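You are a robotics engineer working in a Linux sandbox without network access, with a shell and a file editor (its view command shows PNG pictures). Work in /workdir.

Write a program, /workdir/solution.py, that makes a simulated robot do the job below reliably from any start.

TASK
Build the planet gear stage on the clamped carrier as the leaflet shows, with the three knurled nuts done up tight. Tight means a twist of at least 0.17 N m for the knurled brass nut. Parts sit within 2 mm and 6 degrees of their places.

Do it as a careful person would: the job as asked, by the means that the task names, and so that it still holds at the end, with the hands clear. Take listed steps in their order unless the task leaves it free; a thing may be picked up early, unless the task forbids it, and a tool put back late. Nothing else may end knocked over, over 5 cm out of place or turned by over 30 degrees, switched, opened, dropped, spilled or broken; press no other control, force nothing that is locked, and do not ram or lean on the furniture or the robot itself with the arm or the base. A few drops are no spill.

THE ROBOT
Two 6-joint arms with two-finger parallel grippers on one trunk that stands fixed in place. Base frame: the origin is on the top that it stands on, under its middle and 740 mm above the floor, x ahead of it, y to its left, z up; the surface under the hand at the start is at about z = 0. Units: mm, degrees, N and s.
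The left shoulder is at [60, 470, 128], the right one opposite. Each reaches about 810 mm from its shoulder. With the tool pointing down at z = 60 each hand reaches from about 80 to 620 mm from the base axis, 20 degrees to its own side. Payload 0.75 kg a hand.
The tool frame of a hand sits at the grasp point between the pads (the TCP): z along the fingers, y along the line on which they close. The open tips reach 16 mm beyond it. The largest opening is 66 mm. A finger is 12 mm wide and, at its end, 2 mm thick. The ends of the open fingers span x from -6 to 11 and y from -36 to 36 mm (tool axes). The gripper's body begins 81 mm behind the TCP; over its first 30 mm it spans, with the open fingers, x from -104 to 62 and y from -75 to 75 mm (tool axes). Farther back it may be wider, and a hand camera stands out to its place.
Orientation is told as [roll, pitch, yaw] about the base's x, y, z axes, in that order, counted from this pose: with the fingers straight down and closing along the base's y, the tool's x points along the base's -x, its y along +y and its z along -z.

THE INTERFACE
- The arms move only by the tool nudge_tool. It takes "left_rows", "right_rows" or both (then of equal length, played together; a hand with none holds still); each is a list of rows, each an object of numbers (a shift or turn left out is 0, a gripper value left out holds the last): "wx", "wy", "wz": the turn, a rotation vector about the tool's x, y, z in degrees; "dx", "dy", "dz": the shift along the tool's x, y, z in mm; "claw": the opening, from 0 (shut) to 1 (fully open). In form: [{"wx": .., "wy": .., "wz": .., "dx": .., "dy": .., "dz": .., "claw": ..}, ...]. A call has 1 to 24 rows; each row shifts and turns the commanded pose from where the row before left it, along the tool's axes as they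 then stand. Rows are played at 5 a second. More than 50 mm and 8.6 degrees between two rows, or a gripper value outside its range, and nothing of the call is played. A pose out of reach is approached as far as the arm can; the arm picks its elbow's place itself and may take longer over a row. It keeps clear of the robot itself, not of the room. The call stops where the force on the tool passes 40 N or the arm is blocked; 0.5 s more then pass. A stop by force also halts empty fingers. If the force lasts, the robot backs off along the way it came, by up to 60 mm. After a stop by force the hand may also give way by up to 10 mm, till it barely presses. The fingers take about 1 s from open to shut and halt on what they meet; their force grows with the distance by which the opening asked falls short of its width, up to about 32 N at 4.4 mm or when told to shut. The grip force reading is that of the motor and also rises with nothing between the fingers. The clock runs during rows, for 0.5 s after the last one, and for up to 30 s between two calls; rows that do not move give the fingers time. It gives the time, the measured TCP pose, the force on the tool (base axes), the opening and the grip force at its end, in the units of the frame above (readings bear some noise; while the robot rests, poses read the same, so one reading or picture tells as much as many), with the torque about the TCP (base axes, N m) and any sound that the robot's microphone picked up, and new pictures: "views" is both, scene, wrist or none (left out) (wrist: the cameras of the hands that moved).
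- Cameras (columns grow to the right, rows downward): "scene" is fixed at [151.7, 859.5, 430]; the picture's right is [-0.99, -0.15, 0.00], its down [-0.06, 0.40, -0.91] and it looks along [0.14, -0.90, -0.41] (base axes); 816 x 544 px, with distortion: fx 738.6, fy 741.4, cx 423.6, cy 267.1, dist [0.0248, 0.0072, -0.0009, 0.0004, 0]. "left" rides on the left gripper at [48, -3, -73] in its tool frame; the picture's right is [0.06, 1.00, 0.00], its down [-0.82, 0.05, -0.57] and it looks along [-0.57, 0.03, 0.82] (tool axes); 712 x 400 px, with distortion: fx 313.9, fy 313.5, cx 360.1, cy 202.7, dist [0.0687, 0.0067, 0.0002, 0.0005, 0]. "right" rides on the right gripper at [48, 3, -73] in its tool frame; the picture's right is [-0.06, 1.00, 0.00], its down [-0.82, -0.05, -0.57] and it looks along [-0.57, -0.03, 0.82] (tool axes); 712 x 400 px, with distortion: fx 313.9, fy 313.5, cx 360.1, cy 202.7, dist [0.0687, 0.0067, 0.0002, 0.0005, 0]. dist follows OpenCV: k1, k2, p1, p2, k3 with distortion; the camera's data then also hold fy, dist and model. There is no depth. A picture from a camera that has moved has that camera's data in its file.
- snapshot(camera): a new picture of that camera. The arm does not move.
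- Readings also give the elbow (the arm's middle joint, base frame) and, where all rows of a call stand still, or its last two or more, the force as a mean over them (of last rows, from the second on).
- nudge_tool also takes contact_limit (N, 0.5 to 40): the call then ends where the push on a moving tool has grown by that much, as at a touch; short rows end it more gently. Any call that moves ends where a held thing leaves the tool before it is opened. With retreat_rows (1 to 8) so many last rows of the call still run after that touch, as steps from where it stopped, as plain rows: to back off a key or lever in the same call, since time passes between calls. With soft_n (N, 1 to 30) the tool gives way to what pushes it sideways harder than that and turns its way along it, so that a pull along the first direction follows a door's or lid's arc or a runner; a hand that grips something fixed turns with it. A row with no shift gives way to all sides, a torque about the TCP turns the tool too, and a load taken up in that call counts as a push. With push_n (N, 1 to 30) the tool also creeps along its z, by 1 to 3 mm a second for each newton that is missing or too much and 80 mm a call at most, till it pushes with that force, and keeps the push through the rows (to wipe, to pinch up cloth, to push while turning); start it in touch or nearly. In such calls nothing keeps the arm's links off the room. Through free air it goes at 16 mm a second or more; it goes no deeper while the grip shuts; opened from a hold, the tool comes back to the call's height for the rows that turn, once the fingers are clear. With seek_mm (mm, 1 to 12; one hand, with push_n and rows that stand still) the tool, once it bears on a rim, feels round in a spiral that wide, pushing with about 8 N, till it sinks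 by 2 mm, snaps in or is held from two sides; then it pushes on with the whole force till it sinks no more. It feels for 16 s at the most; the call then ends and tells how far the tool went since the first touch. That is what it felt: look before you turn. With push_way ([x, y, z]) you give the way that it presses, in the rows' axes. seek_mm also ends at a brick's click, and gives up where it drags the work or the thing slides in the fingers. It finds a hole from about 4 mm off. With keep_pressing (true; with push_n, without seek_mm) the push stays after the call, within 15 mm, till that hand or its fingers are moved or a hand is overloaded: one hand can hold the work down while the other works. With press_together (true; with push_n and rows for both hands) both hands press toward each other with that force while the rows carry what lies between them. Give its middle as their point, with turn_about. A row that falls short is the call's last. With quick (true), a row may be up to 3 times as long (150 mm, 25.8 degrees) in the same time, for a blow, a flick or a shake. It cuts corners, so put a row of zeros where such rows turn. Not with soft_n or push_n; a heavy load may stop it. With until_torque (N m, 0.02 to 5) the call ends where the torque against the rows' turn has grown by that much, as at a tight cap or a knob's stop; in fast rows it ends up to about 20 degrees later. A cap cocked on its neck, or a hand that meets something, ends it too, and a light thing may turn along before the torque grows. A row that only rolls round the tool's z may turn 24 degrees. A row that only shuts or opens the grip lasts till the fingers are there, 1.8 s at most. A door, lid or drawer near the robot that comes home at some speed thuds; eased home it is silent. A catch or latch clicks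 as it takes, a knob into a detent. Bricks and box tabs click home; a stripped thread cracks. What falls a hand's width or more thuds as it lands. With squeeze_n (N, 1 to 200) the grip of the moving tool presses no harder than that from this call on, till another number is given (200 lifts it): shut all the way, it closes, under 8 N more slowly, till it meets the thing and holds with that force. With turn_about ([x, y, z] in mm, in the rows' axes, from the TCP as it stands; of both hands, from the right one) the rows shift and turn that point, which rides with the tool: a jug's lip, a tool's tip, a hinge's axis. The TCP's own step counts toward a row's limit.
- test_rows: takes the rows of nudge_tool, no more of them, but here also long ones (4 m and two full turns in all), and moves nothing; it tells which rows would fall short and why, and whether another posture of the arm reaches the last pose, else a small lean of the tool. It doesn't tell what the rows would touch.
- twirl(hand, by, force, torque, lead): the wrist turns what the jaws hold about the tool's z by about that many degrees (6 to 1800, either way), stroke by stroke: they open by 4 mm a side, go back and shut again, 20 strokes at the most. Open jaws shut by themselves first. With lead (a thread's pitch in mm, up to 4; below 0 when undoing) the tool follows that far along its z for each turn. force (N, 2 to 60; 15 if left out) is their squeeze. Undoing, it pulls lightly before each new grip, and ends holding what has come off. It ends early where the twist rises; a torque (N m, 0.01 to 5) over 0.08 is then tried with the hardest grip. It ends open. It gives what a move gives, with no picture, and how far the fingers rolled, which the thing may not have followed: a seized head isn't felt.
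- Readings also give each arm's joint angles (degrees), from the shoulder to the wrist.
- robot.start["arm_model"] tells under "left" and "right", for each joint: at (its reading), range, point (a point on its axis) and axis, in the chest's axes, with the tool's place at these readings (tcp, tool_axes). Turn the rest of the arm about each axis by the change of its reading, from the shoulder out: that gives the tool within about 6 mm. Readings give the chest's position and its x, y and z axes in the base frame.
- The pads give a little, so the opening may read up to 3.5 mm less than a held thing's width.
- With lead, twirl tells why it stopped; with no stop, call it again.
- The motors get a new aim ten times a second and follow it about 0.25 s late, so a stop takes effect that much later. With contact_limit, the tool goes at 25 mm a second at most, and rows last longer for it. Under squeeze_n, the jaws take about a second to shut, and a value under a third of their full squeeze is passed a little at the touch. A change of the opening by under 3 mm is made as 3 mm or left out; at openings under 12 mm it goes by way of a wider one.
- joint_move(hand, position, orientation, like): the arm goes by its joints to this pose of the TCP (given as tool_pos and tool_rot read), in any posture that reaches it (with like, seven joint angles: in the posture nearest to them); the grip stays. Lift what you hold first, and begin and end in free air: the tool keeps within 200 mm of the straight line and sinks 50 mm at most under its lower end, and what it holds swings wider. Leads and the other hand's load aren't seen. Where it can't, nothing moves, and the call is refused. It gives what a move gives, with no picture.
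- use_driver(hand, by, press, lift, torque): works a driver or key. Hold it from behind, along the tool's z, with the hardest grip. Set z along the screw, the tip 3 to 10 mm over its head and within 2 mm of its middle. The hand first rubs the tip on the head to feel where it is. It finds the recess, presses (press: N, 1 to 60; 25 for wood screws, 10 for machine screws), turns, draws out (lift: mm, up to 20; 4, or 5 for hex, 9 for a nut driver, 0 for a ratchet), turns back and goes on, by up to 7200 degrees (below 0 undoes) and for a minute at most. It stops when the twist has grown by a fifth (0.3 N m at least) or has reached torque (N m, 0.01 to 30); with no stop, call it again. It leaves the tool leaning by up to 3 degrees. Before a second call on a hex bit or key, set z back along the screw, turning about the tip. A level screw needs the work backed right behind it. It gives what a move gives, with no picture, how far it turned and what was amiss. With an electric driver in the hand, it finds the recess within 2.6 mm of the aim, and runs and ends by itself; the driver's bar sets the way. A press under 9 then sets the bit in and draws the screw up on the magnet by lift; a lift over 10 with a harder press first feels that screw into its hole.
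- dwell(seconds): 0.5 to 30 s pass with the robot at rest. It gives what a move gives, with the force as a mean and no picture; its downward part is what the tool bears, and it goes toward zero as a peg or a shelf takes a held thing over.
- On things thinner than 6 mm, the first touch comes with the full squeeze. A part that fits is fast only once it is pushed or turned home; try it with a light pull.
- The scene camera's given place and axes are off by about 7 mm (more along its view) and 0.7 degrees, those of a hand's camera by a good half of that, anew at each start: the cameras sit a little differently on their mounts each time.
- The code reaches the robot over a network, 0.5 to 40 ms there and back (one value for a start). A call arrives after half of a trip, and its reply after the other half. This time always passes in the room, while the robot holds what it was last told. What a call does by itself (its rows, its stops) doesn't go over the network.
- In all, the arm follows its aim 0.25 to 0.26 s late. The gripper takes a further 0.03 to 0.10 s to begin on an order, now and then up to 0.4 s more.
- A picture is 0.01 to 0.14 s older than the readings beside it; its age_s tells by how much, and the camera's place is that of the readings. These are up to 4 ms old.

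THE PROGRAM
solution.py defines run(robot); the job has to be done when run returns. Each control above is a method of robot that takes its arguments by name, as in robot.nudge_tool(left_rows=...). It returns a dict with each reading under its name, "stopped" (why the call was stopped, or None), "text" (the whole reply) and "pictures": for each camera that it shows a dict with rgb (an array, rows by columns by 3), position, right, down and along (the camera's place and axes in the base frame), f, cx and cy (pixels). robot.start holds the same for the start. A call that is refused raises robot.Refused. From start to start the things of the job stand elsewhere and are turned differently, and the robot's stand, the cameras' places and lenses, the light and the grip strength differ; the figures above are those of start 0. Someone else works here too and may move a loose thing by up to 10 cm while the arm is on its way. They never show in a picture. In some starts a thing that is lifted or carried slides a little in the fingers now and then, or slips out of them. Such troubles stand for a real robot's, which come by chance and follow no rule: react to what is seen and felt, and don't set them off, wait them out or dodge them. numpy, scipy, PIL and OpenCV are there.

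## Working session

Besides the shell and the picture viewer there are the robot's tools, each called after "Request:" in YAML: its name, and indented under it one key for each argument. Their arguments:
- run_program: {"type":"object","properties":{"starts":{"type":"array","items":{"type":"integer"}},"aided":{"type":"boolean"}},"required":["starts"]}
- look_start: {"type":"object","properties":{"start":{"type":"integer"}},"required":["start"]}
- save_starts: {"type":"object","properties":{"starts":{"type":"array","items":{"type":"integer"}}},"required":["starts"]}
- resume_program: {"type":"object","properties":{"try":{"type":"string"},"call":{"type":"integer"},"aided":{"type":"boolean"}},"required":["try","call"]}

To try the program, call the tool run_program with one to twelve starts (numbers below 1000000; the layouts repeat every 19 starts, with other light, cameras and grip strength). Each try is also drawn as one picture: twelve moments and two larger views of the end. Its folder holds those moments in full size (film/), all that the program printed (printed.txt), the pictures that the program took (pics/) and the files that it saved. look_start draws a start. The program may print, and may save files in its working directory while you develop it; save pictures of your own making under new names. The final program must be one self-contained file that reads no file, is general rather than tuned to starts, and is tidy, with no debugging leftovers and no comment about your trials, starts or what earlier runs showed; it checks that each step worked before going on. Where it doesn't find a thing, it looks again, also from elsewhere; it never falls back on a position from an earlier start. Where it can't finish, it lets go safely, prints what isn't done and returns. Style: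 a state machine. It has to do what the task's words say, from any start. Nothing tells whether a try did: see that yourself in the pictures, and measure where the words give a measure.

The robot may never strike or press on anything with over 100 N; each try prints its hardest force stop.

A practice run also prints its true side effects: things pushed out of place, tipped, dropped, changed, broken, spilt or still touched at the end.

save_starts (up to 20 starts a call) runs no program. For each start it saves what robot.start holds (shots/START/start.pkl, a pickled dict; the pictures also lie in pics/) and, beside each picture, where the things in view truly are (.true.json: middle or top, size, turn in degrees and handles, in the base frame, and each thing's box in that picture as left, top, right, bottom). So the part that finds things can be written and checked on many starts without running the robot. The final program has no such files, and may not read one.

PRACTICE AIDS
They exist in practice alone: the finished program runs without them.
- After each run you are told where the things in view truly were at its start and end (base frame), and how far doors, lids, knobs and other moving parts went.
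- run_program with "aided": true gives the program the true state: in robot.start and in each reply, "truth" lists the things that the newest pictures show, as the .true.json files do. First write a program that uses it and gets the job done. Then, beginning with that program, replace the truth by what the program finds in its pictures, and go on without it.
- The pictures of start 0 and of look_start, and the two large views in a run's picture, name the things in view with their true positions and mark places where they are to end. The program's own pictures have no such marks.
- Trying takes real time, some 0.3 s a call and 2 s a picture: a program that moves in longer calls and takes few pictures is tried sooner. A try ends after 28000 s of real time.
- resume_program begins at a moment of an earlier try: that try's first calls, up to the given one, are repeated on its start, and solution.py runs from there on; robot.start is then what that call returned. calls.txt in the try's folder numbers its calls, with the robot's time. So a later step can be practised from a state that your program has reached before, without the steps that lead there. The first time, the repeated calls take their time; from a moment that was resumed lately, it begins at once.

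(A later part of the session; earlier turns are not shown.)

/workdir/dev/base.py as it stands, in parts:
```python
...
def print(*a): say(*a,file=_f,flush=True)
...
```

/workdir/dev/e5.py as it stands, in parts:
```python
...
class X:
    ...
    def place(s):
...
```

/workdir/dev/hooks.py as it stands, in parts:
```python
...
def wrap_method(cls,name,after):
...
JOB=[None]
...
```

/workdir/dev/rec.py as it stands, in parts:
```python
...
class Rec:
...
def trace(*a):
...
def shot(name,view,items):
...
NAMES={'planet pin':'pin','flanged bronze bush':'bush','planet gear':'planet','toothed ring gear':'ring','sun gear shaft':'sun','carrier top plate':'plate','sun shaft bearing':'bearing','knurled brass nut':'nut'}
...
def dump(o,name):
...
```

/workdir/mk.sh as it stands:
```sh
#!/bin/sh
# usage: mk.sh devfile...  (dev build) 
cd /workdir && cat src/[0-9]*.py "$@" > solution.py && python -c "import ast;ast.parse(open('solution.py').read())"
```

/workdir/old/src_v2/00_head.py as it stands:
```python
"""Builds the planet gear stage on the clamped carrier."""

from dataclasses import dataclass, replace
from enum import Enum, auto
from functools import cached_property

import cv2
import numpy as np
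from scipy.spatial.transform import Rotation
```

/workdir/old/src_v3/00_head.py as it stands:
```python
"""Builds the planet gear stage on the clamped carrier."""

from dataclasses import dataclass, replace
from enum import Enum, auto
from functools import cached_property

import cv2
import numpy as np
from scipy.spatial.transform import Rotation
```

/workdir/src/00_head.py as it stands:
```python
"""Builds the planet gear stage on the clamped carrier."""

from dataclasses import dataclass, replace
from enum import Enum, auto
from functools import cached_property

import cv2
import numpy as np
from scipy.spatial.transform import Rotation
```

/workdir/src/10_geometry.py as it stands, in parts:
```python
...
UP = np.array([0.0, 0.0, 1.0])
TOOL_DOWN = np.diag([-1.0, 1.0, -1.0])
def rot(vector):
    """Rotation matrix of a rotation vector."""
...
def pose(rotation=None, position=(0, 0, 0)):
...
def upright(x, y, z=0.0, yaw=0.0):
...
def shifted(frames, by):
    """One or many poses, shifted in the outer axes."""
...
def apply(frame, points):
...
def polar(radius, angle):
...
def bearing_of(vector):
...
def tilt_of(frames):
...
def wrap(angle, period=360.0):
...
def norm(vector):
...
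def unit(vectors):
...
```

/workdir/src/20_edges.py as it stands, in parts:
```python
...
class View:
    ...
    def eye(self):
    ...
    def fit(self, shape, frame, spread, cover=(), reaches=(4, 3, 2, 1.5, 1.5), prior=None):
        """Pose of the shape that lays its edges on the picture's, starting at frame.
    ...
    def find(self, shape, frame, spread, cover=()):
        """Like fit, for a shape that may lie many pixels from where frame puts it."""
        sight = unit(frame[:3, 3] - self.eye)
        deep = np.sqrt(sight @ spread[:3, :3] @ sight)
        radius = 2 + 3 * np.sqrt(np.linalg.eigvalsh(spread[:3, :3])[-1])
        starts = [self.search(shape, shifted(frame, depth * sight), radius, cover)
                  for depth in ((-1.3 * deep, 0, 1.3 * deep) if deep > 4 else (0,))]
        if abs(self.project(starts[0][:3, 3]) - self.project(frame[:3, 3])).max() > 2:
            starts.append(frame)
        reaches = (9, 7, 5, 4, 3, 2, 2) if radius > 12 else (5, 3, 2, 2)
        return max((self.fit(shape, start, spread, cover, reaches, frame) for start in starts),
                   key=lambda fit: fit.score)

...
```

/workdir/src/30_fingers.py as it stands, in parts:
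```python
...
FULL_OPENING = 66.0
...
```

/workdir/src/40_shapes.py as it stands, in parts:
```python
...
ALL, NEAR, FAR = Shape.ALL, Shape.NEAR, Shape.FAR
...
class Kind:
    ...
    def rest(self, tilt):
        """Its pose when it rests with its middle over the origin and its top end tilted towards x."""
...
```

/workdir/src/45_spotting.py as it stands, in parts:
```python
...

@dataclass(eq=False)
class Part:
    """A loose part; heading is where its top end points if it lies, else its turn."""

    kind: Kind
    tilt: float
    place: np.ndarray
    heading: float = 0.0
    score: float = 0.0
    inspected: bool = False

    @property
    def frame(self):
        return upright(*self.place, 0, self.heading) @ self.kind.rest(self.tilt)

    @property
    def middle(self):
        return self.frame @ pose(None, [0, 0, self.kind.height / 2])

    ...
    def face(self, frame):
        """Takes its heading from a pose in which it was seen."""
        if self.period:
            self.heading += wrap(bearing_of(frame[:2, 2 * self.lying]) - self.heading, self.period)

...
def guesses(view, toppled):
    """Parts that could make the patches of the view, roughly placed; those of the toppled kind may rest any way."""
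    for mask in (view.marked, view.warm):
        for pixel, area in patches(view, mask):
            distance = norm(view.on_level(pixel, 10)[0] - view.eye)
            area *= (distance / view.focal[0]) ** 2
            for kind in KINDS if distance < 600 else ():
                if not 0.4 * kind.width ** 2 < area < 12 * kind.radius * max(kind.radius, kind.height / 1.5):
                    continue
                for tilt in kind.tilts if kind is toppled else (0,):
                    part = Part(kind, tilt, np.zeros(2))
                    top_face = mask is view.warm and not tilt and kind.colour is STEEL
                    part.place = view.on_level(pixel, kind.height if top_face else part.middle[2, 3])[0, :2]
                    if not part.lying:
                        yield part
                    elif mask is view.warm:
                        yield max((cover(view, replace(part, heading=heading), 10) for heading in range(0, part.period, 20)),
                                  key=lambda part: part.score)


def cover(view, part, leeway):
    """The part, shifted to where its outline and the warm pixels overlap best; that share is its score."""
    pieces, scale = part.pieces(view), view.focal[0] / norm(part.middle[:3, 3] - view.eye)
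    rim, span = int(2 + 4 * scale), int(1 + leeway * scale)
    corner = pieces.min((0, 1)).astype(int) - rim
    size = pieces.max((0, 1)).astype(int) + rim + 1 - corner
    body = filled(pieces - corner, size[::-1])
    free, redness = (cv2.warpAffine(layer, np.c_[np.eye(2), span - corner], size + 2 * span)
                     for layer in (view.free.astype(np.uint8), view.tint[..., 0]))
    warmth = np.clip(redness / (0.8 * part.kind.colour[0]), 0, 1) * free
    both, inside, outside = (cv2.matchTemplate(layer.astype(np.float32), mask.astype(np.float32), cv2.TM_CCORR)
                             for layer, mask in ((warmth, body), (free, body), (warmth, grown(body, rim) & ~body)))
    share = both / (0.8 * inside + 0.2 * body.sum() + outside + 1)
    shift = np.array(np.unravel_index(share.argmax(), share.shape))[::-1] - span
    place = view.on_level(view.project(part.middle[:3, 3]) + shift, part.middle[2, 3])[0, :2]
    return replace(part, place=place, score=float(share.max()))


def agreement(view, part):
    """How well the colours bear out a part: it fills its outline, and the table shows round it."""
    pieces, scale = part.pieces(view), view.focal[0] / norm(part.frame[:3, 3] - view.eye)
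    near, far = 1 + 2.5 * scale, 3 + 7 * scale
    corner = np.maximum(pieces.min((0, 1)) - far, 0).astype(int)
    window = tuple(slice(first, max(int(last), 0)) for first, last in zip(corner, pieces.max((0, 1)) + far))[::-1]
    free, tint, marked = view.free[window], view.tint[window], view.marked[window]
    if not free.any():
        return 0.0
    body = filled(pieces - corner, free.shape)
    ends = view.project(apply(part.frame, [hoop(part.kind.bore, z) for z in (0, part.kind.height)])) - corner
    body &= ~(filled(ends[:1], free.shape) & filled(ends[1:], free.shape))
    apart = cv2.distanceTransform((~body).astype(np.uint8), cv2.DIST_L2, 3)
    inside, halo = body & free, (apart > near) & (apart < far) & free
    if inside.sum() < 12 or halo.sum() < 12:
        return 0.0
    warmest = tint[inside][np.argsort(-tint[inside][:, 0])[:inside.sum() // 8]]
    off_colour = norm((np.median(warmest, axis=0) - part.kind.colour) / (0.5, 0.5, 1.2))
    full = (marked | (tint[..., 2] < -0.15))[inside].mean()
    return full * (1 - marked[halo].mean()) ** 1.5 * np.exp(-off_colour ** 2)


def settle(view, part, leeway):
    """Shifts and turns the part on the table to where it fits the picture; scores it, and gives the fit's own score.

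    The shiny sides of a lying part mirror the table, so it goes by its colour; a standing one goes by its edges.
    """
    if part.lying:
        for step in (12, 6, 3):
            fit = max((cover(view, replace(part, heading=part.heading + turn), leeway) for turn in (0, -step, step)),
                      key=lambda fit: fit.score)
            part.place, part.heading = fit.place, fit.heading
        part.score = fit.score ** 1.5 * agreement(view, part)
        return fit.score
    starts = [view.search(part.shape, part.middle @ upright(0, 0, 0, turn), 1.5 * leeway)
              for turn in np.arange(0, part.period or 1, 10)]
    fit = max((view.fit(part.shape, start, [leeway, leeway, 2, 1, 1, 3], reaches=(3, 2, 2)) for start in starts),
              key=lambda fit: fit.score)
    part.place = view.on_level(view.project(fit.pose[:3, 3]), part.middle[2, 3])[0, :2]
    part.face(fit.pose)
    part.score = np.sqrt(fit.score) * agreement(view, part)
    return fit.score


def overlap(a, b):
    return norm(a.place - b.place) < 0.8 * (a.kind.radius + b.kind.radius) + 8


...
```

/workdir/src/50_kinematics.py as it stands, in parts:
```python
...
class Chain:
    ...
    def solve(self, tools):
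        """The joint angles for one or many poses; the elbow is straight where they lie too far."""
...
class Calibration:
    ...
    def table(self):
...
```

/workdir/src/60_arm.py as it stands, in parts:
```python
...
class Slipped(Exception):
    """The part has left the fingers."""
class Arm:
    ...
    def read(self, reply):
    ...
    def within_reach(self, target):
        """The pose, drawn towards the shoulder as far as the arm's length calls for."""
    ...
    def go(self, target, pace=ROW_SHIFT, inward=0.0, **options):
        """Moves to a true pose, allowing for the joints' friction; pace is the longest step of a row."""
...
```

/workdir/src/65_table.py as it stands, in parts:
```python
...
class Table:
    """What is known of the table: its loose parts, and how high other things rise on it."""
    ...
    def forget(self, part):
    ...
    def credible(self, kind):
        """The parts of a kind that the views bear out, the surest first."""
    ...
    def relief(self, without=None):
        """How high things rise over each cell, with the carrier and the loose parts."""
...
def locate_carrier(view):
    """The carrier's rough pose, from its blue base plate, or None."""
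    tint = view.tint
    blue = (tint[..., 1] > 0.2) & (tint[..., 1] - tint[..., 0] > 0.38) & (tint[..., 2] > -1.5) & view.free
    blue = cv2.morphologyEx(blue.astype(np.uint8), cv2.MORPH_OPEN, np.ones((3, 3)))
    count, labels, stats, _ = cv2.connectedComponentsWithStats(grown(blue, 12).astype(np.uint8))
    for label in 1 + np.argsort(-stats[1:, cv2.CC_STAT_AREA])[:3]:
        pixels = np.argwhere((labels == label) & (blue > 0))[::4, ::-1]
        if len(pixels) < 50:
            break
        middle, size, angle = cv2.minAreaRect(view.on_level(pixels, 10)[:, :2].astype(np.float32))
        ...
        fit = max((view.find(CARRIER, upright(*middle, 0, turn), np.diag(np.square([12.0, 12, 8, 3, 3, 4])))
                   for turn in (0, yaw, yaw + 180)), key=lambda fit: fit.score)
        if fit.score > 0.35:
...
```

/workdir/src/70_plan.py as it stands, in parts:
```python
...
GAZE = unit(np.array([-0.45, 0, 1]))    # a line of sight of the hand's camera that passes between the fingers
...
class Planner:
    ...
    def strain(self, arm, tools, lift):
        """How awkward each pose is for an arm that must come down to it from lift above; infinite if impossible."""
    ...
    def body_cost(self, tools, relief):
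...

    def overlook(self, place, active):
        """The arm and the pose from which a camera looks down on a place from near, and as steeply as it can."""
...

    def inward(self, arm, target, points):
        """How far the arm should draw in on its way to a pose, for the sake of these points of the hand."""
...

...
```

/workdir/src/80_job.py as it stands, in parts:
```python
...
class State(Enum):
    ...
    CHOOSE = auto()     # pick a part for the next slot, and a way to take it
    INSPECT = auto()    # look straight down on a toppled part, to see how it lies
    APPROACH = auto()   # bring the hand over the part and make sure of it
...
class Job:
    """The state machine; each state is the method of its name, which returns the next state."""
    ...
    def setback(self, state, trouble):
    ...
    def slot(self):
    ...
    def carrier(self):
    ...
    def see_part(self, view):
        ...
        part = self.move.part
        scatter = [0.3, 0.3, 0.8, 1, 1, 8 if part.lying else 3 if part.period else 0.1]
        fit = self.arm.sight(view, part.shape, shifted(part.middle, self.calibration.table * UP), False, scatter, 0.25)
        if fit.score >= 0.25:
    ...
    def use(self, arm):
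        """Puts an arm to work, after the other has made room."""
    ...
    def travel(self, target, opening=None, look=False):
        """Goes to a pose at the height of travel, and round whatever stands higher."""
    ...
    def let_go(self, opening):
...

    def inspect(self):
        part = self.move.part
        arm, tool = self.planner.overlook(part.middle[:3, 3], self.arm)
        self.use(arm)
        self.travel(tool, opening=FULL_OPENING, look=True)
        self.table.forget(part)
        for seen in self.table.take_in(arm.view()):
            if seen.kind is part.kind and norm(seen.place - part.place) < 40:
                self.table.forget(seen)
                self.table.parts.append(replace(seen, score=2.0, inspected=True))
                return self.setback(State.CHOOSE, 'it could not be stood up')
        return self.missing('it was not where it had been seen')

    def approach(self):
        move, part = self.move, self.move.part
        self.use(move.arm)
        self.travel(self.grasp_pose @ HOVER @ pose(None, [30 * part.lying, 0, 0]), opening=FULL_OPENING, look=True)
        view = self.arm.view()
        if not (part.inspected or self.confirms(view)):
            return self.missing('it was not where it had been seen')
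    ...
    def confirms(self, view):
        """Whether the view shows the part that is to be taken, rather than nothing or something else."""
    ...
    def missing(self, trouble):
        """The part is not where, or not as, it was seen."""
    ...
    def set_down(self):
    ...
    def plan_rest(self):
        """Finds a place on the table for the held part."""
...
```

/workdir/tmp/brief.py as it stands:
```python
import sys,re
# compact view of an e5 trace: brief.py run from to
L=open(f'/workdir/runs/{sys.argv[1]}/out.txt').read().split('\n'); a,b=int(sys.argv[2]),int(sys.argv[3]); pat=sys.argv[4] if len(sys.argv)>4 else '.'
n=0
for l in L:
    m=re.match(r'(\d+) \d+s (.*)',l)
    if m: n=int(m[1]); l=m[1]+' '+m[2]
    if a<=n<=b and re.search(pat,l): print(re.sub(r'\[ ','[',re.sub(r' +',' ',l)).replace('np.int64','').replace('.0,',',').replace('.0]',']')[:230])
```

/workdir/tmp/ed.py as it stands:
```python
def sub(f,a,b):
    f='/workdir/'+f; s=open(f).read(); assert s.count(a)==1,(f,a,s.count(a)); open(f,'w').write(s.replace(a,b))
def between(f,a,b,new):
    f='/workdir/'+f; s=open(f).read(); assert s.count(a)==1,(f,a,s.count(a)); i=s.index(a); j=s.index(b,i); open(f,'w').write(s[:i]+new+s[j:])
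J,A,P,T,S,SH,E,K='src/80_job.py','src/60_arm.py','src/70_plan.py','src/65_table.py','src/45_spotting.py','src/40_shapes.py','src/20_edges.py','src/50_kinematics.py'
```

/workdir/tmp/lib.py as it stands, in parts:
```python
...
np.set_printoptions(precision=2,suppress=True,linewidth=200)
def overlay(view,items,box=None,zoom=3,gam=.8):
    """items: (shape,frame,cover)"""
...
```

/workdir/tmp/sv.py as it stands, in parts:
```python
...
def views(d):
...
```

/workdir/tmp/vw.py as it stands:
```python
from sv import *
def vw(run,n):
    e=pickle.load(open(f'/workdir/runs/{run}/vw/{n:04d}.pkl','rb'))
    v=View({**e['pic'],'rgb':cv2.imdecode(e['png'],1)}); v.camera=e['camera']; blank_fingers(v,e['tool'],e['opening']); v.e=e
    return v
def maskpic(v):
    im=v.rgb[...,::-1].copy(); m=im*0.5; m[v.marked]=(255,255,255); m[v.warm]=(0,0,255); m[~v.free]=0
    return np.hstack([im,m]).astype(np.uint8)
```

View /workdir/tmp/a.png

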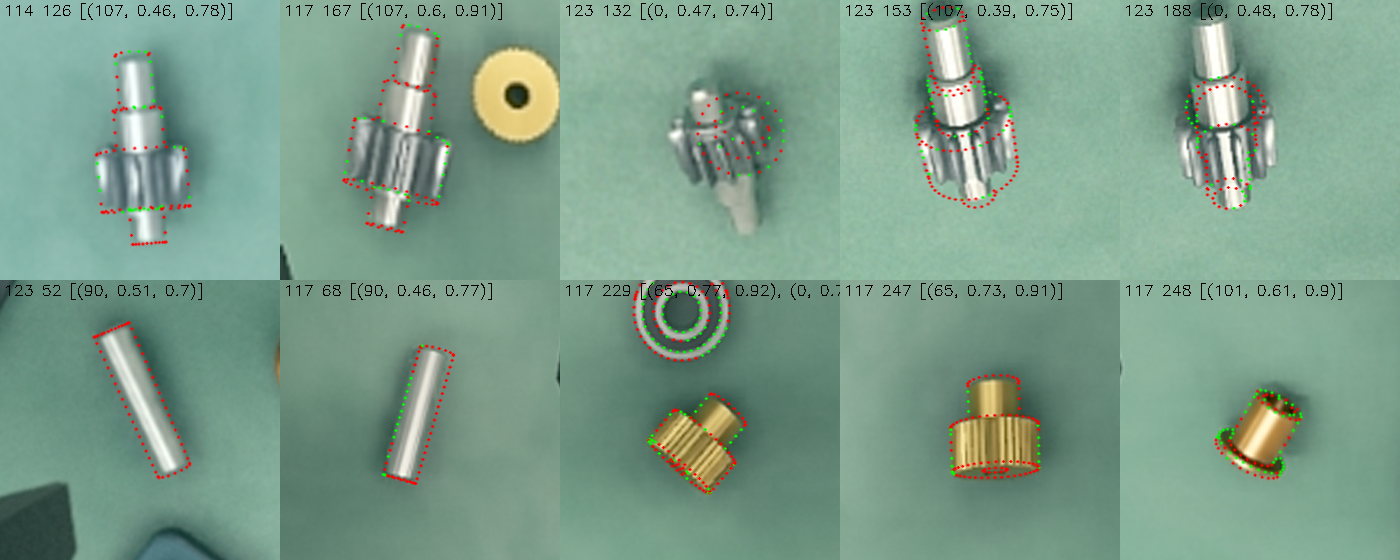

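```bash
cd /workdir; cat > tmp/e3.py <<'E'
from ed import *
sub(S,"np.clip(redness / (0.8 * part.kind.colour[0]), 0, 1) * free","np.clip((redness - 0.02) / (part.kind.colour[0] - 0.15), 0, 1) * free")
sub(S,"part.score = fit.score ** 1.5 * agreement(view, part)","part.score = fit.score * agreement(view, part)")
sub(S,"""                    if not part.lying:
                        yield part
                    elif mask is view.warm:
                        yield max((cover(view, replace(part, heading=heading), 10) for heading in range(0, part.period, 20)),
                                  key=lambda part: part.score)
""","""                    if mask is view.warm or not part.lying:
                        yield aligned(view, part, 10)
""")
sub(S,'''def agreement(view, part):''','''def aligned(view, part, leeway):
    """A lying part with the heading that suits the view best; a standing one as it is."""
    if not part.lying:
        return part
    return max((cover(view, replace(part, heading=heading), leeway) for heading in range(0, part.period, 20)), key=SCORE)


def agreement(view, part):''')
sub(S,"""            fit = max((cover(view, replace(part, heading=part.heading + turn), leeway) for turn in (0, -step, step)),
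                      key=lambda fit: fit.score)
""","""            fit = max((cover(view, replace(part, heading=part.heading + turn), leeway) for turn in (0, -step, step)), key=SCORE)
""")
sub(S,"""    fit = max((view.fit(part.shape, start, [leeway, leeway, 2, 1, 1, 3], reaches=(3, 2, 2)) for start in starts),
              key=lambda fit: fit.score)
""","""    fit = max((view.fit(part.shape, start, [leeway, leeway, 2, 1, 1, 3], reaches=(3, 2, 2)) for start in starts), key=SCORE)
""")
sub(E,"""        return max((self.fit(shape, start, spread, cover, reaches, frame) for start in starts),
                   key=lambda fit: fit.score)""","""        return max((self.fit(shape, start, spread, cover, reaches, frame) for start in starts), key=SCORE)""")
sub(E,"""@dataclass
class Fit:""","""SCORE = attrgetter('score')


@dataclass
class Fit:""")
sub('src/00_head.py',"from functools import cached_property\n","from functools import cached_property\nfrom operator import attrgetter\n")
sub(T,"for turn in (0, yaw, yaw + 180)), key=lambda fit: fit.score)","for turn in (0, yaw, yaw + 180)), key=SCORE)")
s=open('/workdir/'+S).read().replace('cover(view','overlay(view').replace('overlay(view','matched(view'); open('/workdir/'+S,'w').write(s)
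sub(S,"""    inspected: bool = False
""","""    level: float = 0.0      # how high over the table it rests
    inspected: bool = False
""")
sub(S,"return upright(*self.place, 0, self.heading) @","return upright(*self.place, self.level, self.heading) @")
sub(S,'''def overlap(a, b):''','''def examine(views, part):
    """How a toppled part rests, by a view from above and one from the side."""
    options = []
    for tilt in part.kind.tilts:
        option = aligned(views[0], replace(part, tilt=tilt), 15)
        settle(views[0], option, 10)
        if option.lying:
            option = triangulated(views, option)
        sights = [replace(option) for _ in views]
        for view, sight in zip(views, sights):
            settle(view, sight, 4)
        options.append(replace(option, score=np.mean([sight.score for sight in sights])))
    return max(options, key=SCORE)


def triangulated(views, part):
    """A lying part with the tilt, heading and height that suit all views."""
    def fitted(tilt, turn, leeway=4):
        fits = [matched(view, replace(sight, tilt=sight.tilt + tilt, heading=sight.heading + turn), leeway)
                for view, sight in zip(views, sights)]
        return sum(map(SCORE, fits)), fits

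    sights = [part] * len(views)
    sights = fitted(0, 0, 25)[1]
    for step in (14, 14, 7, 7, 3):
        steps = [(0, 0), (step, 0), (-step, 0), (0, step / 2), (0, -step / 2)]
        sights = max((fitted(*change) for change in steps), key=lambda entry: entry[0])[1]
    rays = [unit(sight.middle[:3, 3] - view.eye) for view, sight in zip(views, sights)]
    across = [np.eye(3) - np.outer(ray, ray) for ray in rays]
    middle = np.linalg.solve(sum(across), sum(matrix @ view.eye for matrix, view in zip(across, views)))
    free = replace(sights[0], place=middle[:2], level=sights[0].level + middle[2] - sights[0].middle[2, 3])
    return replace(free, tilt=part.tilt, level=0.0) if free.level < 5 and abs(free.tilt - part.tilt) < 12 else free


def overlap(a, b):''')
between(P,"    def overlook(self, place, active):","    def inward(",'''    def overlook(self, place, ways, arms):
        """The arm and the pose from which a camera looks at a place from near, about along one of these ways."""
        turns = np.array([rot([0, 0, heading]) @ TOOL_DOWN @ rot([0, lean, 0])
                          for heading in range(0, 360, 15) for lean in range(-40, 31, 10)])
        amiss, options = np.degrees(np.arccos((turns @ GAZE @ unit(np.array(ways)).T).max(-1))), []
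        for rank, arm in enumerate(arms):
            tools = np.array([pose(turn, place - turn @ (arm.mount[:3, 3] + 200 * GAZE)) for turn in turns])
            costs = self.strain(arm, tools, 0) / 2 + self.body_cost(tools, self.table.relief()) + amiss / 10
            options.append((costs.min() + 0.7 * rank, arm, tools[costs.argmin()]))
        return min(options, key=lambda option: option[0])[1:]

''')
between(J,"    def inspect(self):","    def approach(self):",'''    def inspect(self):
        part = self.move.part
        above = self.look_at(part.middle[:3, 3], [-UP], sorted(self.arms, key=lambda arm: arm is not self.arm))
        sides = [np.r_[polar(1, aligned(above, part, 15).heading + turn), -1] for turn in (-90, 90)]
        seen = examine([above, self.look_at(part.middle[:3, 3], sides, [self.arm])], part)
        if seen.score < 0.4:
            return self.missing('it was not where it had been seen')
        self.table.forget(part)
        self.table.parts.append(replace(seen, score=2.0, inspected=True))
        return self.setback(State.CHOOSE, 'it could not be stood up')

    def look_at(self, place, ways, arms):
        arm, tool = self.planner.overlook(place, ways, arms)
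        self.use(arm)
        self.travel(tool, opening=FULL_OPENING, look=True)
        return arm.view()

''')
sub(J,"if not (part.inspected or self.confirms(view)):","if not (settle(view, part, 8) > 0.45 if part.lying else self.confirms(view)):")
sub(J,"""        scatter = [0.3, 0.3, 0.8, 1, 1, 8 if part.lying else 3 if part.period else 0.1]
""","""        if part.lying:
            return settle(view, part, 4) > 0.4
        scatter = [0.3, 0.3, 0.8, 1, 1, 3 if part.period else 0.1]
""")
sub(J,"look straight down on a toppled part, to see how it lies","look at a toppled part from above and from the side")
sub(S,"self.heading += wrap(bearing_of(frame[:2, 2 * self.lying]) - self.heading, self.period)","self.heading += wrap(bearing_of(frame[:2, 2 * self.lying]) - self.heading, self.period)")
E
cd tmp; python e3.py; python t3.py '018_*' | cut -c1-150
cat > t6.py <<'E'
from vw import *
import time
for r,a,b,name in [('114',126,131,'sun'),('114',126,127,'sun'),('117',167,168,'sun'),('123',132,153,'sun'),('123',134,190,'sun'),('117',247,248,'nut'),('117',229,206,'nut'),('117',167,206,'bush'),('123',52,147,'pin')]:
    V=[vw('018_start'+r,n) for n in (a,b)]; t=[t for t in V[0].e['truth'] if NAMES.get(t['name'])==name and t['tilt']>20][0]; c=np.array(t['centre'],float); t0=time.time()
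    p=examine(V,Part(K[name],90,c[:2]+3)); print(r,a,b,name,t['tilt'],t['yaw'],'->',p.tilt,round(p.heading),p.middle[:3,3]-c,'%.1f %.2f'%(p.level,p.score),'%.1fs'%(time.time()-t0))
E
python t6.py
```

```text
114 0043 pin 90 yaw 68.0 d317 sl46 [] 2.6s
114 0090 pin 90 yaw 68.0 d254 sl35 [] 2.1s
114 0126 sun 90 yaw -126.0 d324 sl14 [('sun', 107, 0.63, [2.0, -2.0], 146)] 3.2s
114 0127 sun 90 yaw -126.0 d216 sl54 [('planet', 0, 0.48, [1.0, 2.0], 0)] 2.0s
117 0068 pin 90 yaw 82.0 d203 sl6 [('pin', 90, 0.6, [1.0, 1.0], -9)] 1.3s
117 0167 bush 34 yaw 72.0 d321 sl14 [('bush', 101, 0.46, [5.0, -2.0], 157)] 1.9s
117 0167 sun 90 yaw -4.0 d320 sl12 [('sun', 107, 0.77, [6.0, -1.0], -91)] 2.2s
117 0168 bush 34 yaw 72.0 d236 sl55 [('bush', 101, 0.35, [7.0, -5.0], -55)] 1.8s
117 0168 sun 90 yaw -4.0 d222 sl52 [('sun', 107, 0.51, [5.0, 8.0], 83), ('pin', 0, 0.32, [2.0, -18.0], 0)] 2.1s
117 0183 nut 65 yaw 56.0 d253 sl21 [('nut', 65, 0.82, [2.0, -1.0], -26)] 2.9s
117 0206 bush 34 yaw 72.0 d257 sl40 [('bush', 101, 0.42, [7.0, 3.0], 97)] 2.2s
117 0206 nut 65 yaw 56.0 d293 sl47 [('nut', 65, 0.74, [4.0, 1.0], -29)] 2.1s
117 0220 nut 65 yaw 56.0 d222 sl29 [('nut', 65, 0.83, [5.0, 2.0], -29)] 1.4s
117 0229 nut 65 yaw 56.0 d206 sl22 [('nut', 65, 0.83, [5.0, 3.0], -29), ('bearing', 0, 0.74, [-27.0, -14.0], 0)] 0.9s
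117 0247 nut 65 yaw 56.0 d205 sl12 [('nut', 65, 0.8, [4.0, 2.0], -29)] 1.5s
117 0248 bush 102 yaw 59.0 d249 sl33 [('bush', 101, 0.7, [3.0, 1.0], 149)] 0.9s
117 0248 nut 65 yaw 56.0 d311 sl48 [('nut', 65, 0.67, [4.0, 1.0], -28)] 1.0s
123 0052 pin 90 yaw 150.0 d215 sl15 [('pin', 90, 0.61, [5.0, 2.0], 60)] 1.5s
123 0132 sun 108 yaw 42.0 d327 sl20 [('planet', 0, 0.47, [5.0, 12.0], 0)] 3.4s
123 0134 sun 108 yaw 42.0 d323 sl20 [('sun', 107, 0.47, [10.0, 1.0], -26)] 3.2s
123 0147 pin 90 yaw 150.0 d329 sl13 [('pin', 90, 0.74, [6.0, 2.0], 60)] 1.8s
123 0153 sun 108 yaw 42.0 d215 sl53 [('sun', 107, 0.51, [10.0, -1.0], -26)] 1.6s
123 0167 sun 108 yaw 44.0 d225 sl58 [('sun', 90, 0.46, [11.0, 1.0], -29)] 2.0s
123 0181 sun 108 yaw 44.0 d219 sl67 [('planet', 0, 0.43, [24.0, -3.0], 0)] 1.9s
123 0188 sun 108 yaw 48.0 d215 sl47 [('sun', 107, 0.54, [12.0, 5.0], -23)] 1.8s
114 126 131 sun 90 -126.0 -> 93 142 [ 1.79 -1.77  1.06] 2.1 0.67 0.6s
114 126 127 sun 90 -126.0 -> 72 141 [ 3.74 -3.47 -3.56] -7.2 0.53 0.6s
117 167 168 sun 90 -4.0 -> 76 266 [ 4.66 -0.58 -2.75] -5.5 0.67 0.7s
123 132 153 sun 108 42.0 -> 107 334 [10.18  0.   -0.32] 0.0 0.50 0.9s
123 134 190 sun 108 42.0 -> 104 335 [ 3.81  6.8  12.46] 13.0 0.45 0.8s
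117 247 248 nut 65 56.0 -> 65 332 [ 3.6   1.47 -0.04] 0.0 0.75 0.8s
117 229 206 nut 65 56.0 -> 65 330 [ 5.57  2.91 -0.04] 0.0 0.78 1.0s
117 167 206 bush 34 72.0 -> 101 160 [ 6.47 -3.2  -4.73] 0.0 0.34 0.5s
123 52 147 pin 90 150.0 -> 90 62 [5.8  2.02 0.  ] 0.0 0.65 0.5s
```

```bash
cd /workdir; cat > tmp/e4.py <<'E'
from ed import *
between(S,"    free = replace(sights[0], place=middle[:2]","def overlap(a, b):",'''    seen = sights[0]
    level, tilt = seen.level + middle[2] - seen.middle[2, 3], min(part.kind.tilts, key=lambda tilt: abs(tilt - seen.tilt))
    if level < 5 and abs(tilt - seen.tilt) < 20:
        return replace(seen, place=middle[:2], level=0.0, tilt=tilt)
    return replace(seen, place=middle[:2], level=max(level, 0.0))


''')
sub(S,"self.heading += wrap(bearing_of(frame[:2, 2 * self.lying]) - self.heading, self.period)","self.heading += wrap(bearing_of(frame[:2, 2 * self.lying]) - self.heading, self.period)")
E
(cd tmp; python e4.py; python t6.py | cut -c1-100)
cat > dev/drops2.py <<'E'
CYCLES={'pin':3,'bush':3,'planet':1,'sun':3,'bearing':1,'nut':3}
def prepare(job):
    if len(job.todo)==16: job.todo=[job.todo[i] for i in (0,3,13,10,6,12)]; job.dropped={}; job.hidden=[]
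    global RNG; RNG=np.random.default_rng(int(abs(job.arms[0].angles).sum()*100))
_cred=Table.credible
Table.credible=lambda t,kind:[p for p in _cred(t,kind) if not any(k is kind and norm(p.place-x)<20 for k,x in JOB[0].hidden)]
def _drop(j):
    k=j.slot.kind; a=j.arm
    if k.name not in j.dropped: j.hidden+=[(k,p.place.copy()) for p in j.table.credible(k) if p.score>.3 and not p.tilt]
    j.dropped[k.name]=j.dropped.get(k.name,0)+1; j.setbacks=0; j.planner.shunned=[]
    way=(j.carrier[:3,3]-a.tool[:3,3])*(1,1,0); room=max(norm(way)-190,0)
    t=shifted(a.tool,unit(way)*room*RNG.random()); t[:3,:3]=t[:3,:3]@rot([0,RNG.choice([-1,1])*RNG.uniform(15,45),0])
    if j.dropped[k.name]>CYCLES[k.name]:
        trace('RECOVERED ALL',k.name)
        if j.plan_rest(): j.set_down()
        return _next(j)
    try: a.go(a.within_reach(t))
    except Blocked: pass
    a.laden=False; a.go(a.within_reach(shifted(a.tool,unit(way)*20)),opening=k.width+12)
    trace('DROPPED',k.name,a.tool[:3,3]); raise Slipped()
def _next(j):
    if j.held is not None: j.let_go(40)
    j.todo=j.todo[1:]; j.setbacks=0; j.table.toppled=None; j.planner.shunned=[]; return State.CHOOSE
Job.carry=_drop
_sb=Job.setback
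def _sb2(j,state,trouble):
    o=_sb(j,state,trouble)
    if j.setbacks>13: trace('GAVE UP',j.slot.kind.name); return _next(j)
    return o
Job.setback=_sb2
E
cat >> dev/hooks.py <<'E'
def _toppled():
    k=JOB[0].slot.kind.name; return [(x['centre'],x['tilt'],x['yaw']) for x in Rec.now.last.get('truth',[]) if NAMES.get(x['name'])==k and (x['tilt']>3 or k not in 'pin bush planet nut')]
wrap_method(Table,'take_in',lambda t,found,view: trace('  truly',_toppled()) if t.toppled else None)
def _keep(view):
    a=JOB[0].arm; os.makedirs('vw',exist_ok=True); pickle.dump(dict(camera=view.camera,tool=a.tool,opening=a.opening,truth=Rec.now.last.get('truth'),png=cv2.imencode('.png',view.rgb.astype(np.uint8))[1],pic={k:x for k,x in a.picture.items() if k!='rgb'},carrier=JOB[0].carrier,held=JOB[0].held,part=(lambda p:(p.kind.name,p.tilt,p.place,p.heading,p.level))(JOB[0].move.part)),open('vw/%04d.pkl'%Rec.now.n,'wb'))
wrap_method(Job,'look_at',lambda j,view,*a:_keep(view))
_ex=examine
def examine(views,part):
    p=_ex(views,part); trace('  EXAMINED',p.kind.name,p.tilt,'heading %.0f'%wrap(p.heading),p.middle[:3,3],'level %.1f score %.2f'%(p.level,p.score),'truly',_toppled()); return p
def _sp(j,o,view):
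    p=j.move.part
    if p.tilt: _keep(view); trace('  lying',o,'%.2f'%p.score,p.middle[:3,3],'%.0f'%wrap(p.heading),_toppled()); shot('lying',view,[(p.shape,p.middle)])
wrap_method(Job,'see_part',_sp)
wrap_method(Job,'see_held',lambda j,o,view:(_keep(view),trace('    held tilt %.0f'%tilt_of(j.arm.tool@j.held),apply(j.arm.tool@j.held,UP*j.slot.kind.height/2),'truly',[x for x in _toppled() if x[0][2]>30])) if j.move.part.tilt else None)
wrap_method(Job,'set_down',lambda j,o:trace('  SET',j.move.rest.tilt,j.table.parts[-1].place))
E
./mk.sh dev/rec.py dev/hooks.py dev/drops2.py
```

```text
114 126 131 sun 90 -126.0 -> 90 142 [ 1.79 -1.77 -1.  ] 0.0 0.67 0.8s
114 126 127 sun 90 -126.0 -> 90 140 [ 3.62 -3.59 -1.  ] 0.0 0.49 0.9s
117 167 168 sun 90 -4.0 -> 90 266 [ 4.66 -0.58 -1.  ] 0.0 0.62 0.9s
123 132 153 sun 108 42.0 -> 90 334 [10.18  0.    0.  ] 0.0 0.47 0.6s
123 134 190 sun 108 42.0 -> 104 335 [ 3.81  6.8  12.46] 13.0 0.45 0.5s
117 247 248 nut 65 56.0 -> 65 332 [ 3.6   1.47 -0.04] 0.0 0.75 0.7s
117 229 206 nut 65 56.0 -> 65 330 [ 5.57  2.91 -0.04] 0.0 0.78 0.8s
117 167 206 bush 34 72.0 -> 101 160 [ 6.47 -3.2  -4.73] 0.0 0.34 0.4s
123 52 147 pin 90 150.0 -> 90 62 [5.8  2.02 0.  ] 0.0 0.65 0.4s
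```

Request:
run_program:
  starts: [114,117,121,123]
  aided: true

```text
start 114: the program ran to its end; ended at 1458 s after 459 calls; force stops 0; side effects: none; picture: runs/019_start114/film.png
truly, at the start (base frame, mm): planet pin middle [326.0, 76.0, 20.0], turned 144.0 degrees; flanged bronze bush middle [471.0, -118.0, 10.0], turned -74.0 degrees; planet gear middle [508.0, 168.0, 8.0], turned -12.0 degrees; planet pin middle [408.0, 383.0, 20.0], turned 68.0 degrees; flanged bronze bush middle [238.0, -109.0, 10.0], turned 102.0 degrees; planet gear middle [187.0, 3.0, 8.0], turned 71.0 degrees; planet pin middle [234.0, 11.0, 20.0], turned 42.0 degrees; flanged bronze bush middle [184.0, 338.0, 10.0], turned -130.0 degrees; planet gear middle [289.0, 178.0, 8.0], turned 31.0 degrees; toothed ring gear middle [138.0, -270.0, 9.0], turned -43.0 degrees; sun gear shaft middle [397.0, -341.0, 27.0], turned -100.0 degrees; carrier top plate middle [494.0, 61.0, 9.0], turned -73.0 degrees; sun shaft bearing middle [284.0, -204.0, 4.0], turned 136.0 degrees; knurled brass nut middle [380.0, -460.0, 11.0], turned 154.0 degrees; knurled brass nut middle [298.0, -384.0, 11.0], turned -7.0 degrees; knurled brass nut middle [462.0, -353.0, 11.0], turned -166.0 degrees
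truly, at the end (base frame, mm): 
The stage is built and the three nuts are tight.
1410 1458

start 117: the program ran to its end; ended at 1353 s after 432 calls; force stops 0; side effects: none; picture: runs/019_start117/film.png
truly, at the start (base frame, mm): planet pin middle [367.0, 71.0, 20.0], turned -46.0 degrees; flanged bronze bush middle [147.0, 100.0, 10.0], turned -127.0 degrees; planet gear middle [515.0, -103.0, 8.0], turned -63.0 degrees; planet pin middle [455.0, -56.0, 20.0], turned 33.0 degrees; flanged bronze bush middle [526.0, -8.0, 10.0], turned -39.0 degrees; planet gear middle [279.0, -3.0, 8.0], turned -88.0 degrees; planet pin middle [433.0, 234.0, 20.0], turned 1.0 degrees; flanged bronze bush middle [92.0, 138.0, 10.0], turned 148.0 degrees; planet gear middle [222.0, 27.0, 8.0], turned 112.0 degrees; toothed ring gear middle [89.0, -236.0, 9.0], turned -39.0 degrees; sun gear shaft middle [460.0, -227.0, 27.0], turned -82.0 degrees; carrier top plate middle [232.0, -557.0, 9.0], turned 34.0 degrees; sun shaft bearing middle [355.0, -280.0, 4.0], turned 140.0 degrees; knurled brass nut middle [231.0, -235.0, 11.0], turned 115.0 degrees; knurled brass nut middle [357.0, -498.0, 11.0], turned -180.0 degrees; knurled brass nut middle [425.0, -278.0, 11.0], turned 48.0 degrees
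truly, at the end (base frame, mm): planet pin middle [367.0, 71.0, 20.0], turned -46.0 degrees; flanged bronze bush middle [216.0, -80.0, 10.0], turned -113.0 degrees; planet gear middle [405.0, -369.0, 8.0], turned 137.0 degrees; planet pin middle [545.0, -96.0, 5.0], turned 31.0 degrees; flanged bronze bush middle [526.0, -8.0, 10.0], turned -39.0 degrees; planet gear middle [271.0, -31.0, 15.0], turned 101.0 degrees; planet pin middle [433.0, 234.0, 20.0], turned 1.0 degrees; flanged bronze bush middle [92.0, 138.0, 10.0], turned 148.0 degrees; planet gear middle [222.0, 27.0, 8.0], turned 112.0 degrees; toothed ring gear middle [89.0, -236.0, 9.0], turned -39.0 degrees; sun gear shaft middle [594.0, -561.0, 14.0], turned -56.0 degrees; carrier top plate middle [232.0, -557.0, 9.0], turned 34.0 degrees; sun shaft bearing middle [307.0, -369.0, 4.0], turned -35.0 degrees; knurled brass nut middle [331.0, -275.0, 11.0], turned 50.0 degrees; knurled brass nut middle [357.0, -498.0, 11.0], turned -180.0 degrees; knurled brass nut middle [411.0, -278.0, 11.0], turned 34.0 degrees
The stage is built and the three nuts are tight.
1298 1353

start 121: the program ran to its end; ended at 1324 s after 469 calls; force stops 0; side effects: none; picture: runs/019_start121/film.png
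truly, at the start (base frame, mm): planet pin middle [522.0, -23.0, 20.0], turned -151.0 degrees; flanged bronze bush middle [250.0, 322.0, 10.0], turned 126.0 degrees; planet pin middle [351.0, 335.0, 20.0], turned 167.0 degrees; flanged bronze bush middle [173.0, 240.0, 10.0], turned -28.0 degrees; planet gear middle [498.0, 214.0, 8.0], turned -169.0 degrees; planet pin middle [615.0, 358.0, 20.0], turned -91.0 degrees; flanged bronze bush middle [553.0, 313.0, 10.0], turned -8.0 degrees; planet gear middle [233.0, 173.0, 8.0], turned 47.0 degrees; toothed ring gear middle [130.0, -127.0, 9.0], turned 39.0 degrees; sun gear shaft middle [375.0, -201.0, 27.0], turned -12.0 degrees; carrier top plate middle [284.0, -184.0, 9.0], turned 156.0 degrees; sun shaft bearing middle [440.0, -308.0, 4.0], turned 55.0 degrees; knurled brass nut middle [421.0, -368.0, 11.0], turned -62.0 degrees; knurled brass nut middle [448.0, -20.0, 11.0], turned -51.0 degrees; knurled brass nut middle [171.0, -276.0, 11.0], turned -23.0 degrees; leaflet middle [649.0, 48.0, 133.0], turned -90.0 degrees
truly, at the end (base frame, mm): planet pin middle [522.0, -23.0, 20.0], turned -151.0 degrees; flanged bronze bush middle [213.0, 275.0, 10.0], turned 151.0 degrees; planet gear middle [156.0, 162.0, 8.0], turned 44.0 degrees; planet pin middle [275.0, 242.0, 20.0], turned -155.0 degrees; flanged bronze bush middle [173.0, 240.0, 10.0], turned -28.0 degrees; planet gear middle [498.0, 338.0, 8.0], turned 8.0 degrees; planet pin middle [615.0, 358.0, 20.0], turned -91.0 degrees; flanged bronze bush middle [553.0, 313.0, 10.0], turned -8.0 degrees; planet gear middle [233.0, 173.0, 8.0], turned 47.0 degrees; toothed ring gear middle [130.0, -127.0, 9.0], turned 39.0 degrees; sun gear shaft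 middle [514.0, -120.0, 14.0], turned -90.0 degrees; carrier top plate middle [284.0, -184.0, 9.0], turned 156.0 degrees; sun shaft bearing middle [436.0, -80.0, 4.0], turned 61.0 degrees; knurled brass nut middle [421.0, -368.0, 11.0], turned -62.0 degrees; knurled brass nut middle [562.0, 402.0, 11.0], turned -48.0 degrees; knurled brass nut middle [171.0, -276.0, 11.0], turned -23.0 degrees
The stage is built and the three nuts are tight.
1196 1324

start 123: the program ran to its end; ended at 1449 s after 424 calls; force stops 0; side effects: none; picture: runs/019_start123/film.png
truly, at the start (base frame, mm): planet pin middle [175.0, 272.0, 20.0], turned 177.0 degrees; flanged bronze bush middle [481.0, -125.0, 10.0], turned 157.0 degrees; planet gear middle [519.0, 225.0, 8.0], turned 88.0 degrees; planet pin middle [221.0, 20.0, 20.0], turned 126.0 degrees; flanged bronze bush middle [460.0, 60.0, 10.0], turned 115.0 degrees; planet gear middle [222.0, 272.0, 8.0], turned 162.0 degrees; planet pin middle [431.0, 99.0, 20.0], turned 115.0 degrees; flanged bronze bush middle [323.0, 324.0, 10.0], turned -70.0 degrees; planet gear middle [307.0, 273.0, 8.0], turned 79.0 degrees; toothed ring gear middle [243.0, -255.0, 9.0], turned 157.0 degrees; sun gear shaft middle [280.0, -374.0, 27.0], turned 110.0 degrees; carrier top plate middle [374.0, -194.0, 9.0], turned -79.0 degrees; sun shaft bearing middle [204.0, -40.0, 4.0], turned 78.0 degrees; knurled brass nut middle [423.0, -441.0, 11.0], turned 157.0 degrees; knurled brass nut middle [103.0, -186.0, 11.0], turned -20.0 degrees; knurled brass nut middle [430.0, -335.0, 11.0], turned -12.0 degrees
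truly, at the end (base frame, mm): planet pin middle [175.0, 272.0, 20.0], turned 177.0 degrees; flanged bronze bush middle [481.0, -125.0, 10.0], turned 157.0 degrees; planet gear middle [519.0, 225.0, 8.0], turned 88.0 degrees; planet pin middle [215.0, 41.0, 5.0], turned -164.0 degrees; flanged bronze bush middle [364.0, 41.0, 19.0], turned -35.0 degrees; planet gear middle [222.0, 272.0, 8.0], turned 162.0 degrees; planet pin middle [400.0, 74.0, 11.0], turned 127.0 degrees; planet gear middle [307.0, 142.0, 8.0], turned 82.0 degrees; toothed ring gear middle [243.0, -255.0, 9.0], turned 157.0 degrees; sun gear shaft middle [281.0, -325.0, 13.0], turned 59.0 degrees; carrier top plate middle [378.0, -189.0, 9.0], turned -81.0 degrees; sun shaft bearing middle [255.0, -5.0, 13.0], turned 64.0 degrees; knurled brass nut middle [423.0, -441.0, 11.0], turned 157.0 degrees; knurled brass nut middle [103.0, -186.0, 11.0], turned -20.0 degrees; knurled brass nut middle [399.0, -245.0, 11.0], turned 167.0 degrees; safety goggles middle [655.0, 425.0, 37.0], turned -105.0 degrees
The stage is built and the three nuts are tight.
1413 1449
```

```bash
cd /workdir; for s in 114 117; do echo == $s; python tmp/brief.py 019_start$s 0 999 'SETBACK|DROPPED|EXAMINED|GAVE|RECOV|NOPLAN|STOP' | grep -v "slipped from\|not be stood\|not be set" | sed 's/np.float64//g; s/SETBACK/SB/; s/it was not where it had been seen/notwhere/; s/EXAMINED/EX/; s/heading/h/; s/level/l/; s/score/s/' | cut -c1-150; done
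```

```text
== 114
42 DROPPED pin [332.3 49.6 136.2]
56 NOPLAN pin []
56 SB 7 it was not found at [130.9 -373.5 246.9]
77 SB 8 notwhere at [335.3 90.4 145.9]
91 NOPLAN pin []
91 SB 14 it was not found at [238.5 -40.7 242.7]
91 GAVE UP pin
98 DROPPED bush [456.3 -112. 112.4]
107 DROPPED bush [457.9 -108.6 105.7]
122 NOPLAN bush []
122 SB 7 it was not found at [231.6 -516.8 245.8]
143 NOPLAN bush []
143 SB 13 it was not found at [411.6 407. 244.8]
165 NOPLAN bush []
165 SB 19 it was not found at [412.5 -407.4 244.5]
165 GAVE UP bush
173 DROPPED nut [443.8 -302. 122.4]
178 EX nut 180 h 70 [407. -312.9 11. ] l 0.0 s 0.53 truly [([407, -310, 11], 180, -13.0)]
184 SB 3 the fingers did not close on it at [407.6 -308.5 23.8]
189 EX nut 180 h 80 [403.8 -313.7 11. ] l 0.0 s 0.53 truly []
190 SB 5 the right hand cannot reach [404. -213. 116.] at [341. -297.6 120.4]
199 SB 6 the fingers did not close on it at [404.7 -303.2 23.2]
204 EX nut 180 h -110 [406.5 -311.9 11. ] l 0.0 s 0.56 truly []
211 SB 8 the fingers did not close on it at [405.5 -319.1 25.2]
216 EX nut 180 h -110 [409.1 -312.8 11. ] l 0.0 s 0.55 truly [([407, -309, 11], 180, -15.0)]
218 SB 10 notwhere at [374.8 -394.2 97.8]
223 EX nut 180 h -112 [408.9 -312.5 11. ] l 0.0 s 0.45 truly [([407, -309, 11], 180, -15.0)]
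230 SB 12 the fingers did not close on it at [409. -303.4 23.6]
235 EX nut 180 h -100 [407.9 -311.1 11. ] l 0.0 s 0.52 truly [([405, -309, 11], 180, -15.0)]
242 SB 14 the fingers did not close on it at [402. -306.1 27.6]
242 GAVE UP nut
250 DROPPED sun [381.6 -249.4 153.7]
255 EX sun 90 h -20 [309.1 -278.4 13. ] l 0.0 s 0.59 truly [([308, -275, 14], 90, -109.0)]
267 EX sun 107 h -34 [323.3 -352.2 12.7] l 0.0 s 0.55 truly [([322, -348, 13], 108, -119.0)]
279 SB 5 the fingers did not close on it at [284.6 -324.8 16.9]
282 SB 6 notwhere at [432.4 -430. 57.9]
287 EX sun 90 h -37 [323.6 -352.8 13. ] l 0.0 s 0.63 truly [([323, -350, 14], 90, -127.0)]
308 DROPPED sun [343.9 -284.8 157.4]
313 EX sun 107 h 140 [295.4 -271. 12.7] l 0.0 s 0.60 truly [([295, -268, 13], 108, -23.0)]
329 EX sun 90 h 100 [278.6 -271.6 13. ] l 0.0 s 0.58 truly [([278, -269, 13], 90, 10.0)]
340 SB 5 the fingers did not close on it at [276.3 -270. 21.3]
345 EX sun 90 h 97 [276.6 -271.4 13. ] l 0.0 s 0.56 truly [([276, -269, 13], 90, 8.0)]
365 DROPPED sun [293.3 -219.5 155.2]
380 NOPLAN sun []
380 SB 7 it was not found at [241.9 37.7 243. ]
385 EX sun 0 h -77 [375.2 56.1 27. ] l 0.0 s 0.07 truly [([356, -454, 13], 90, 119.0)]
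385 SB 8 notwhere at [321.3 14.4 96. ]
400 NOPLAN sun []
400 SB 14 it was not found at [58.8 -350.4 246.8]
400 GAVE UP sun
407 DROPPED planet [213.1 -2.7 119.2]
415 RECOVERED ALL planet
428 DROPPED bearing [296.3 -188.8 119.2]
433 SB 2 notwhere at [346.3 70.2 124.9]
451 RECOVERED ALL bearing
== 117
38 DROPPED pin [435.4 -64.4 121. ]
53 SB 2 notwhere at [287. -35.5 146.8]
66 NOPLAN pin []
66 SB 8 it was not found at [500.8 627.7 242.4]
86 SB 9 notwhere at [282.1 -38.6 148.5]
100 SB 10 notwhere at [288. -37.9 150.9]
114 NOPLAN pin []
114 SB 16 it was not found at [238.9 37.7 242.1]
114 GAVE UP pin
124 DROPPED bush [161.4 83.7 114.5]
130 EX bush 0 h 129 [144. 100.1 9.5] l 0.0 s 0.67 truly []
137 DROPPED bush [161.1 76.6 118.1]
143 EX bush 0 h 74 [203.5 222.6 9.5] l 0.0 s 0.73 truly []
166 DROPPED bush [230.1 -20. 122.3]
174 RECOVERED ALL bush
187 DROPPED nut [246.2 -222.1 125.8]
192 EX nut 90 h -156 [205.3 -246.2 12. ] l 0.0 s 0.77 truly [([202, -247, 12], 90, 114.0)]
207 EX nut 90 h -48 [214.1 -242.6 12. ] l 0.0 s 0.81 truly [([212, -243, 12], 90, -140.0)]
227 DROPPED nut [232.1 -227.6 125.7]
232 EX nut 65 h 174 [386.5 -249.6 11. ] l 0.0 s 0.62 truly [([383, -252, 11], 64, 67.0)]
246 NOPLAN nut []
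246 SB 9 it was not found at [347.6 -277. 61.4]
255 EX nut 90 h 161 [340.9 -247.1 12. ] l 0.0 s 0.65 truly [([338, -249, 12], 90, 71.0)]
271 NOPLAN nut []
271 SB 17 it was not found at [352.9 -280.1 59.4]
271 GAVE UP nut
279 DROPPED sun [447. -207.6 149.8]
284 EX sun 107 h -132 [438.4 -245.4 12.7] l 0.0 s 0.40 truly [([437, -246, 13], 108, -29.0)]
301 EX sun 90 h 129 [374.7 -369.1 13. ] l 0.0 s 0.63 truly [([372, -371, 13], 90, -141.0)]
322 DROPPED sun [370.2 -324. 154. ]
340 EX sun 135 h -106 [457.4 -351.5 66.5] l 43.9 s 0.21 truly [([594, -561, 14], 90, -56.0)]
340 SB 2 notwhere at [393.1 -353.4 99.9]
354 NOPLAN sun []
354 SB 8 it was not found at [419.8 218.8 237.8]
369 EX sun 90 h 36 [600. -557.9 13. ] l 0.0 s 0.26 truly [([594, -561, 14], 90, -56.0)]
369 SB 9 notwhere at [551.1 -507.1 102.8]
374 EX sun 135 h -106 [457. -351.6 67.4] l 44.7 s 0.21 truly [([594, -561, 14], 90, -56.0)]
374 SB 10 notwhere at [393.8 -352.1 102.8]
388 NOPLAN sun []
388 SB 16 it was not found at [418.1 218.3 245.1]
388 GAVE UP sun
397 DROPPED planet [286.7 -15.5 102.7]
403 RECOVERED ALL planet
417 DROPPED bearing [364.8 -252.5 119.3]
424 RECOVERED ALL bearing
```

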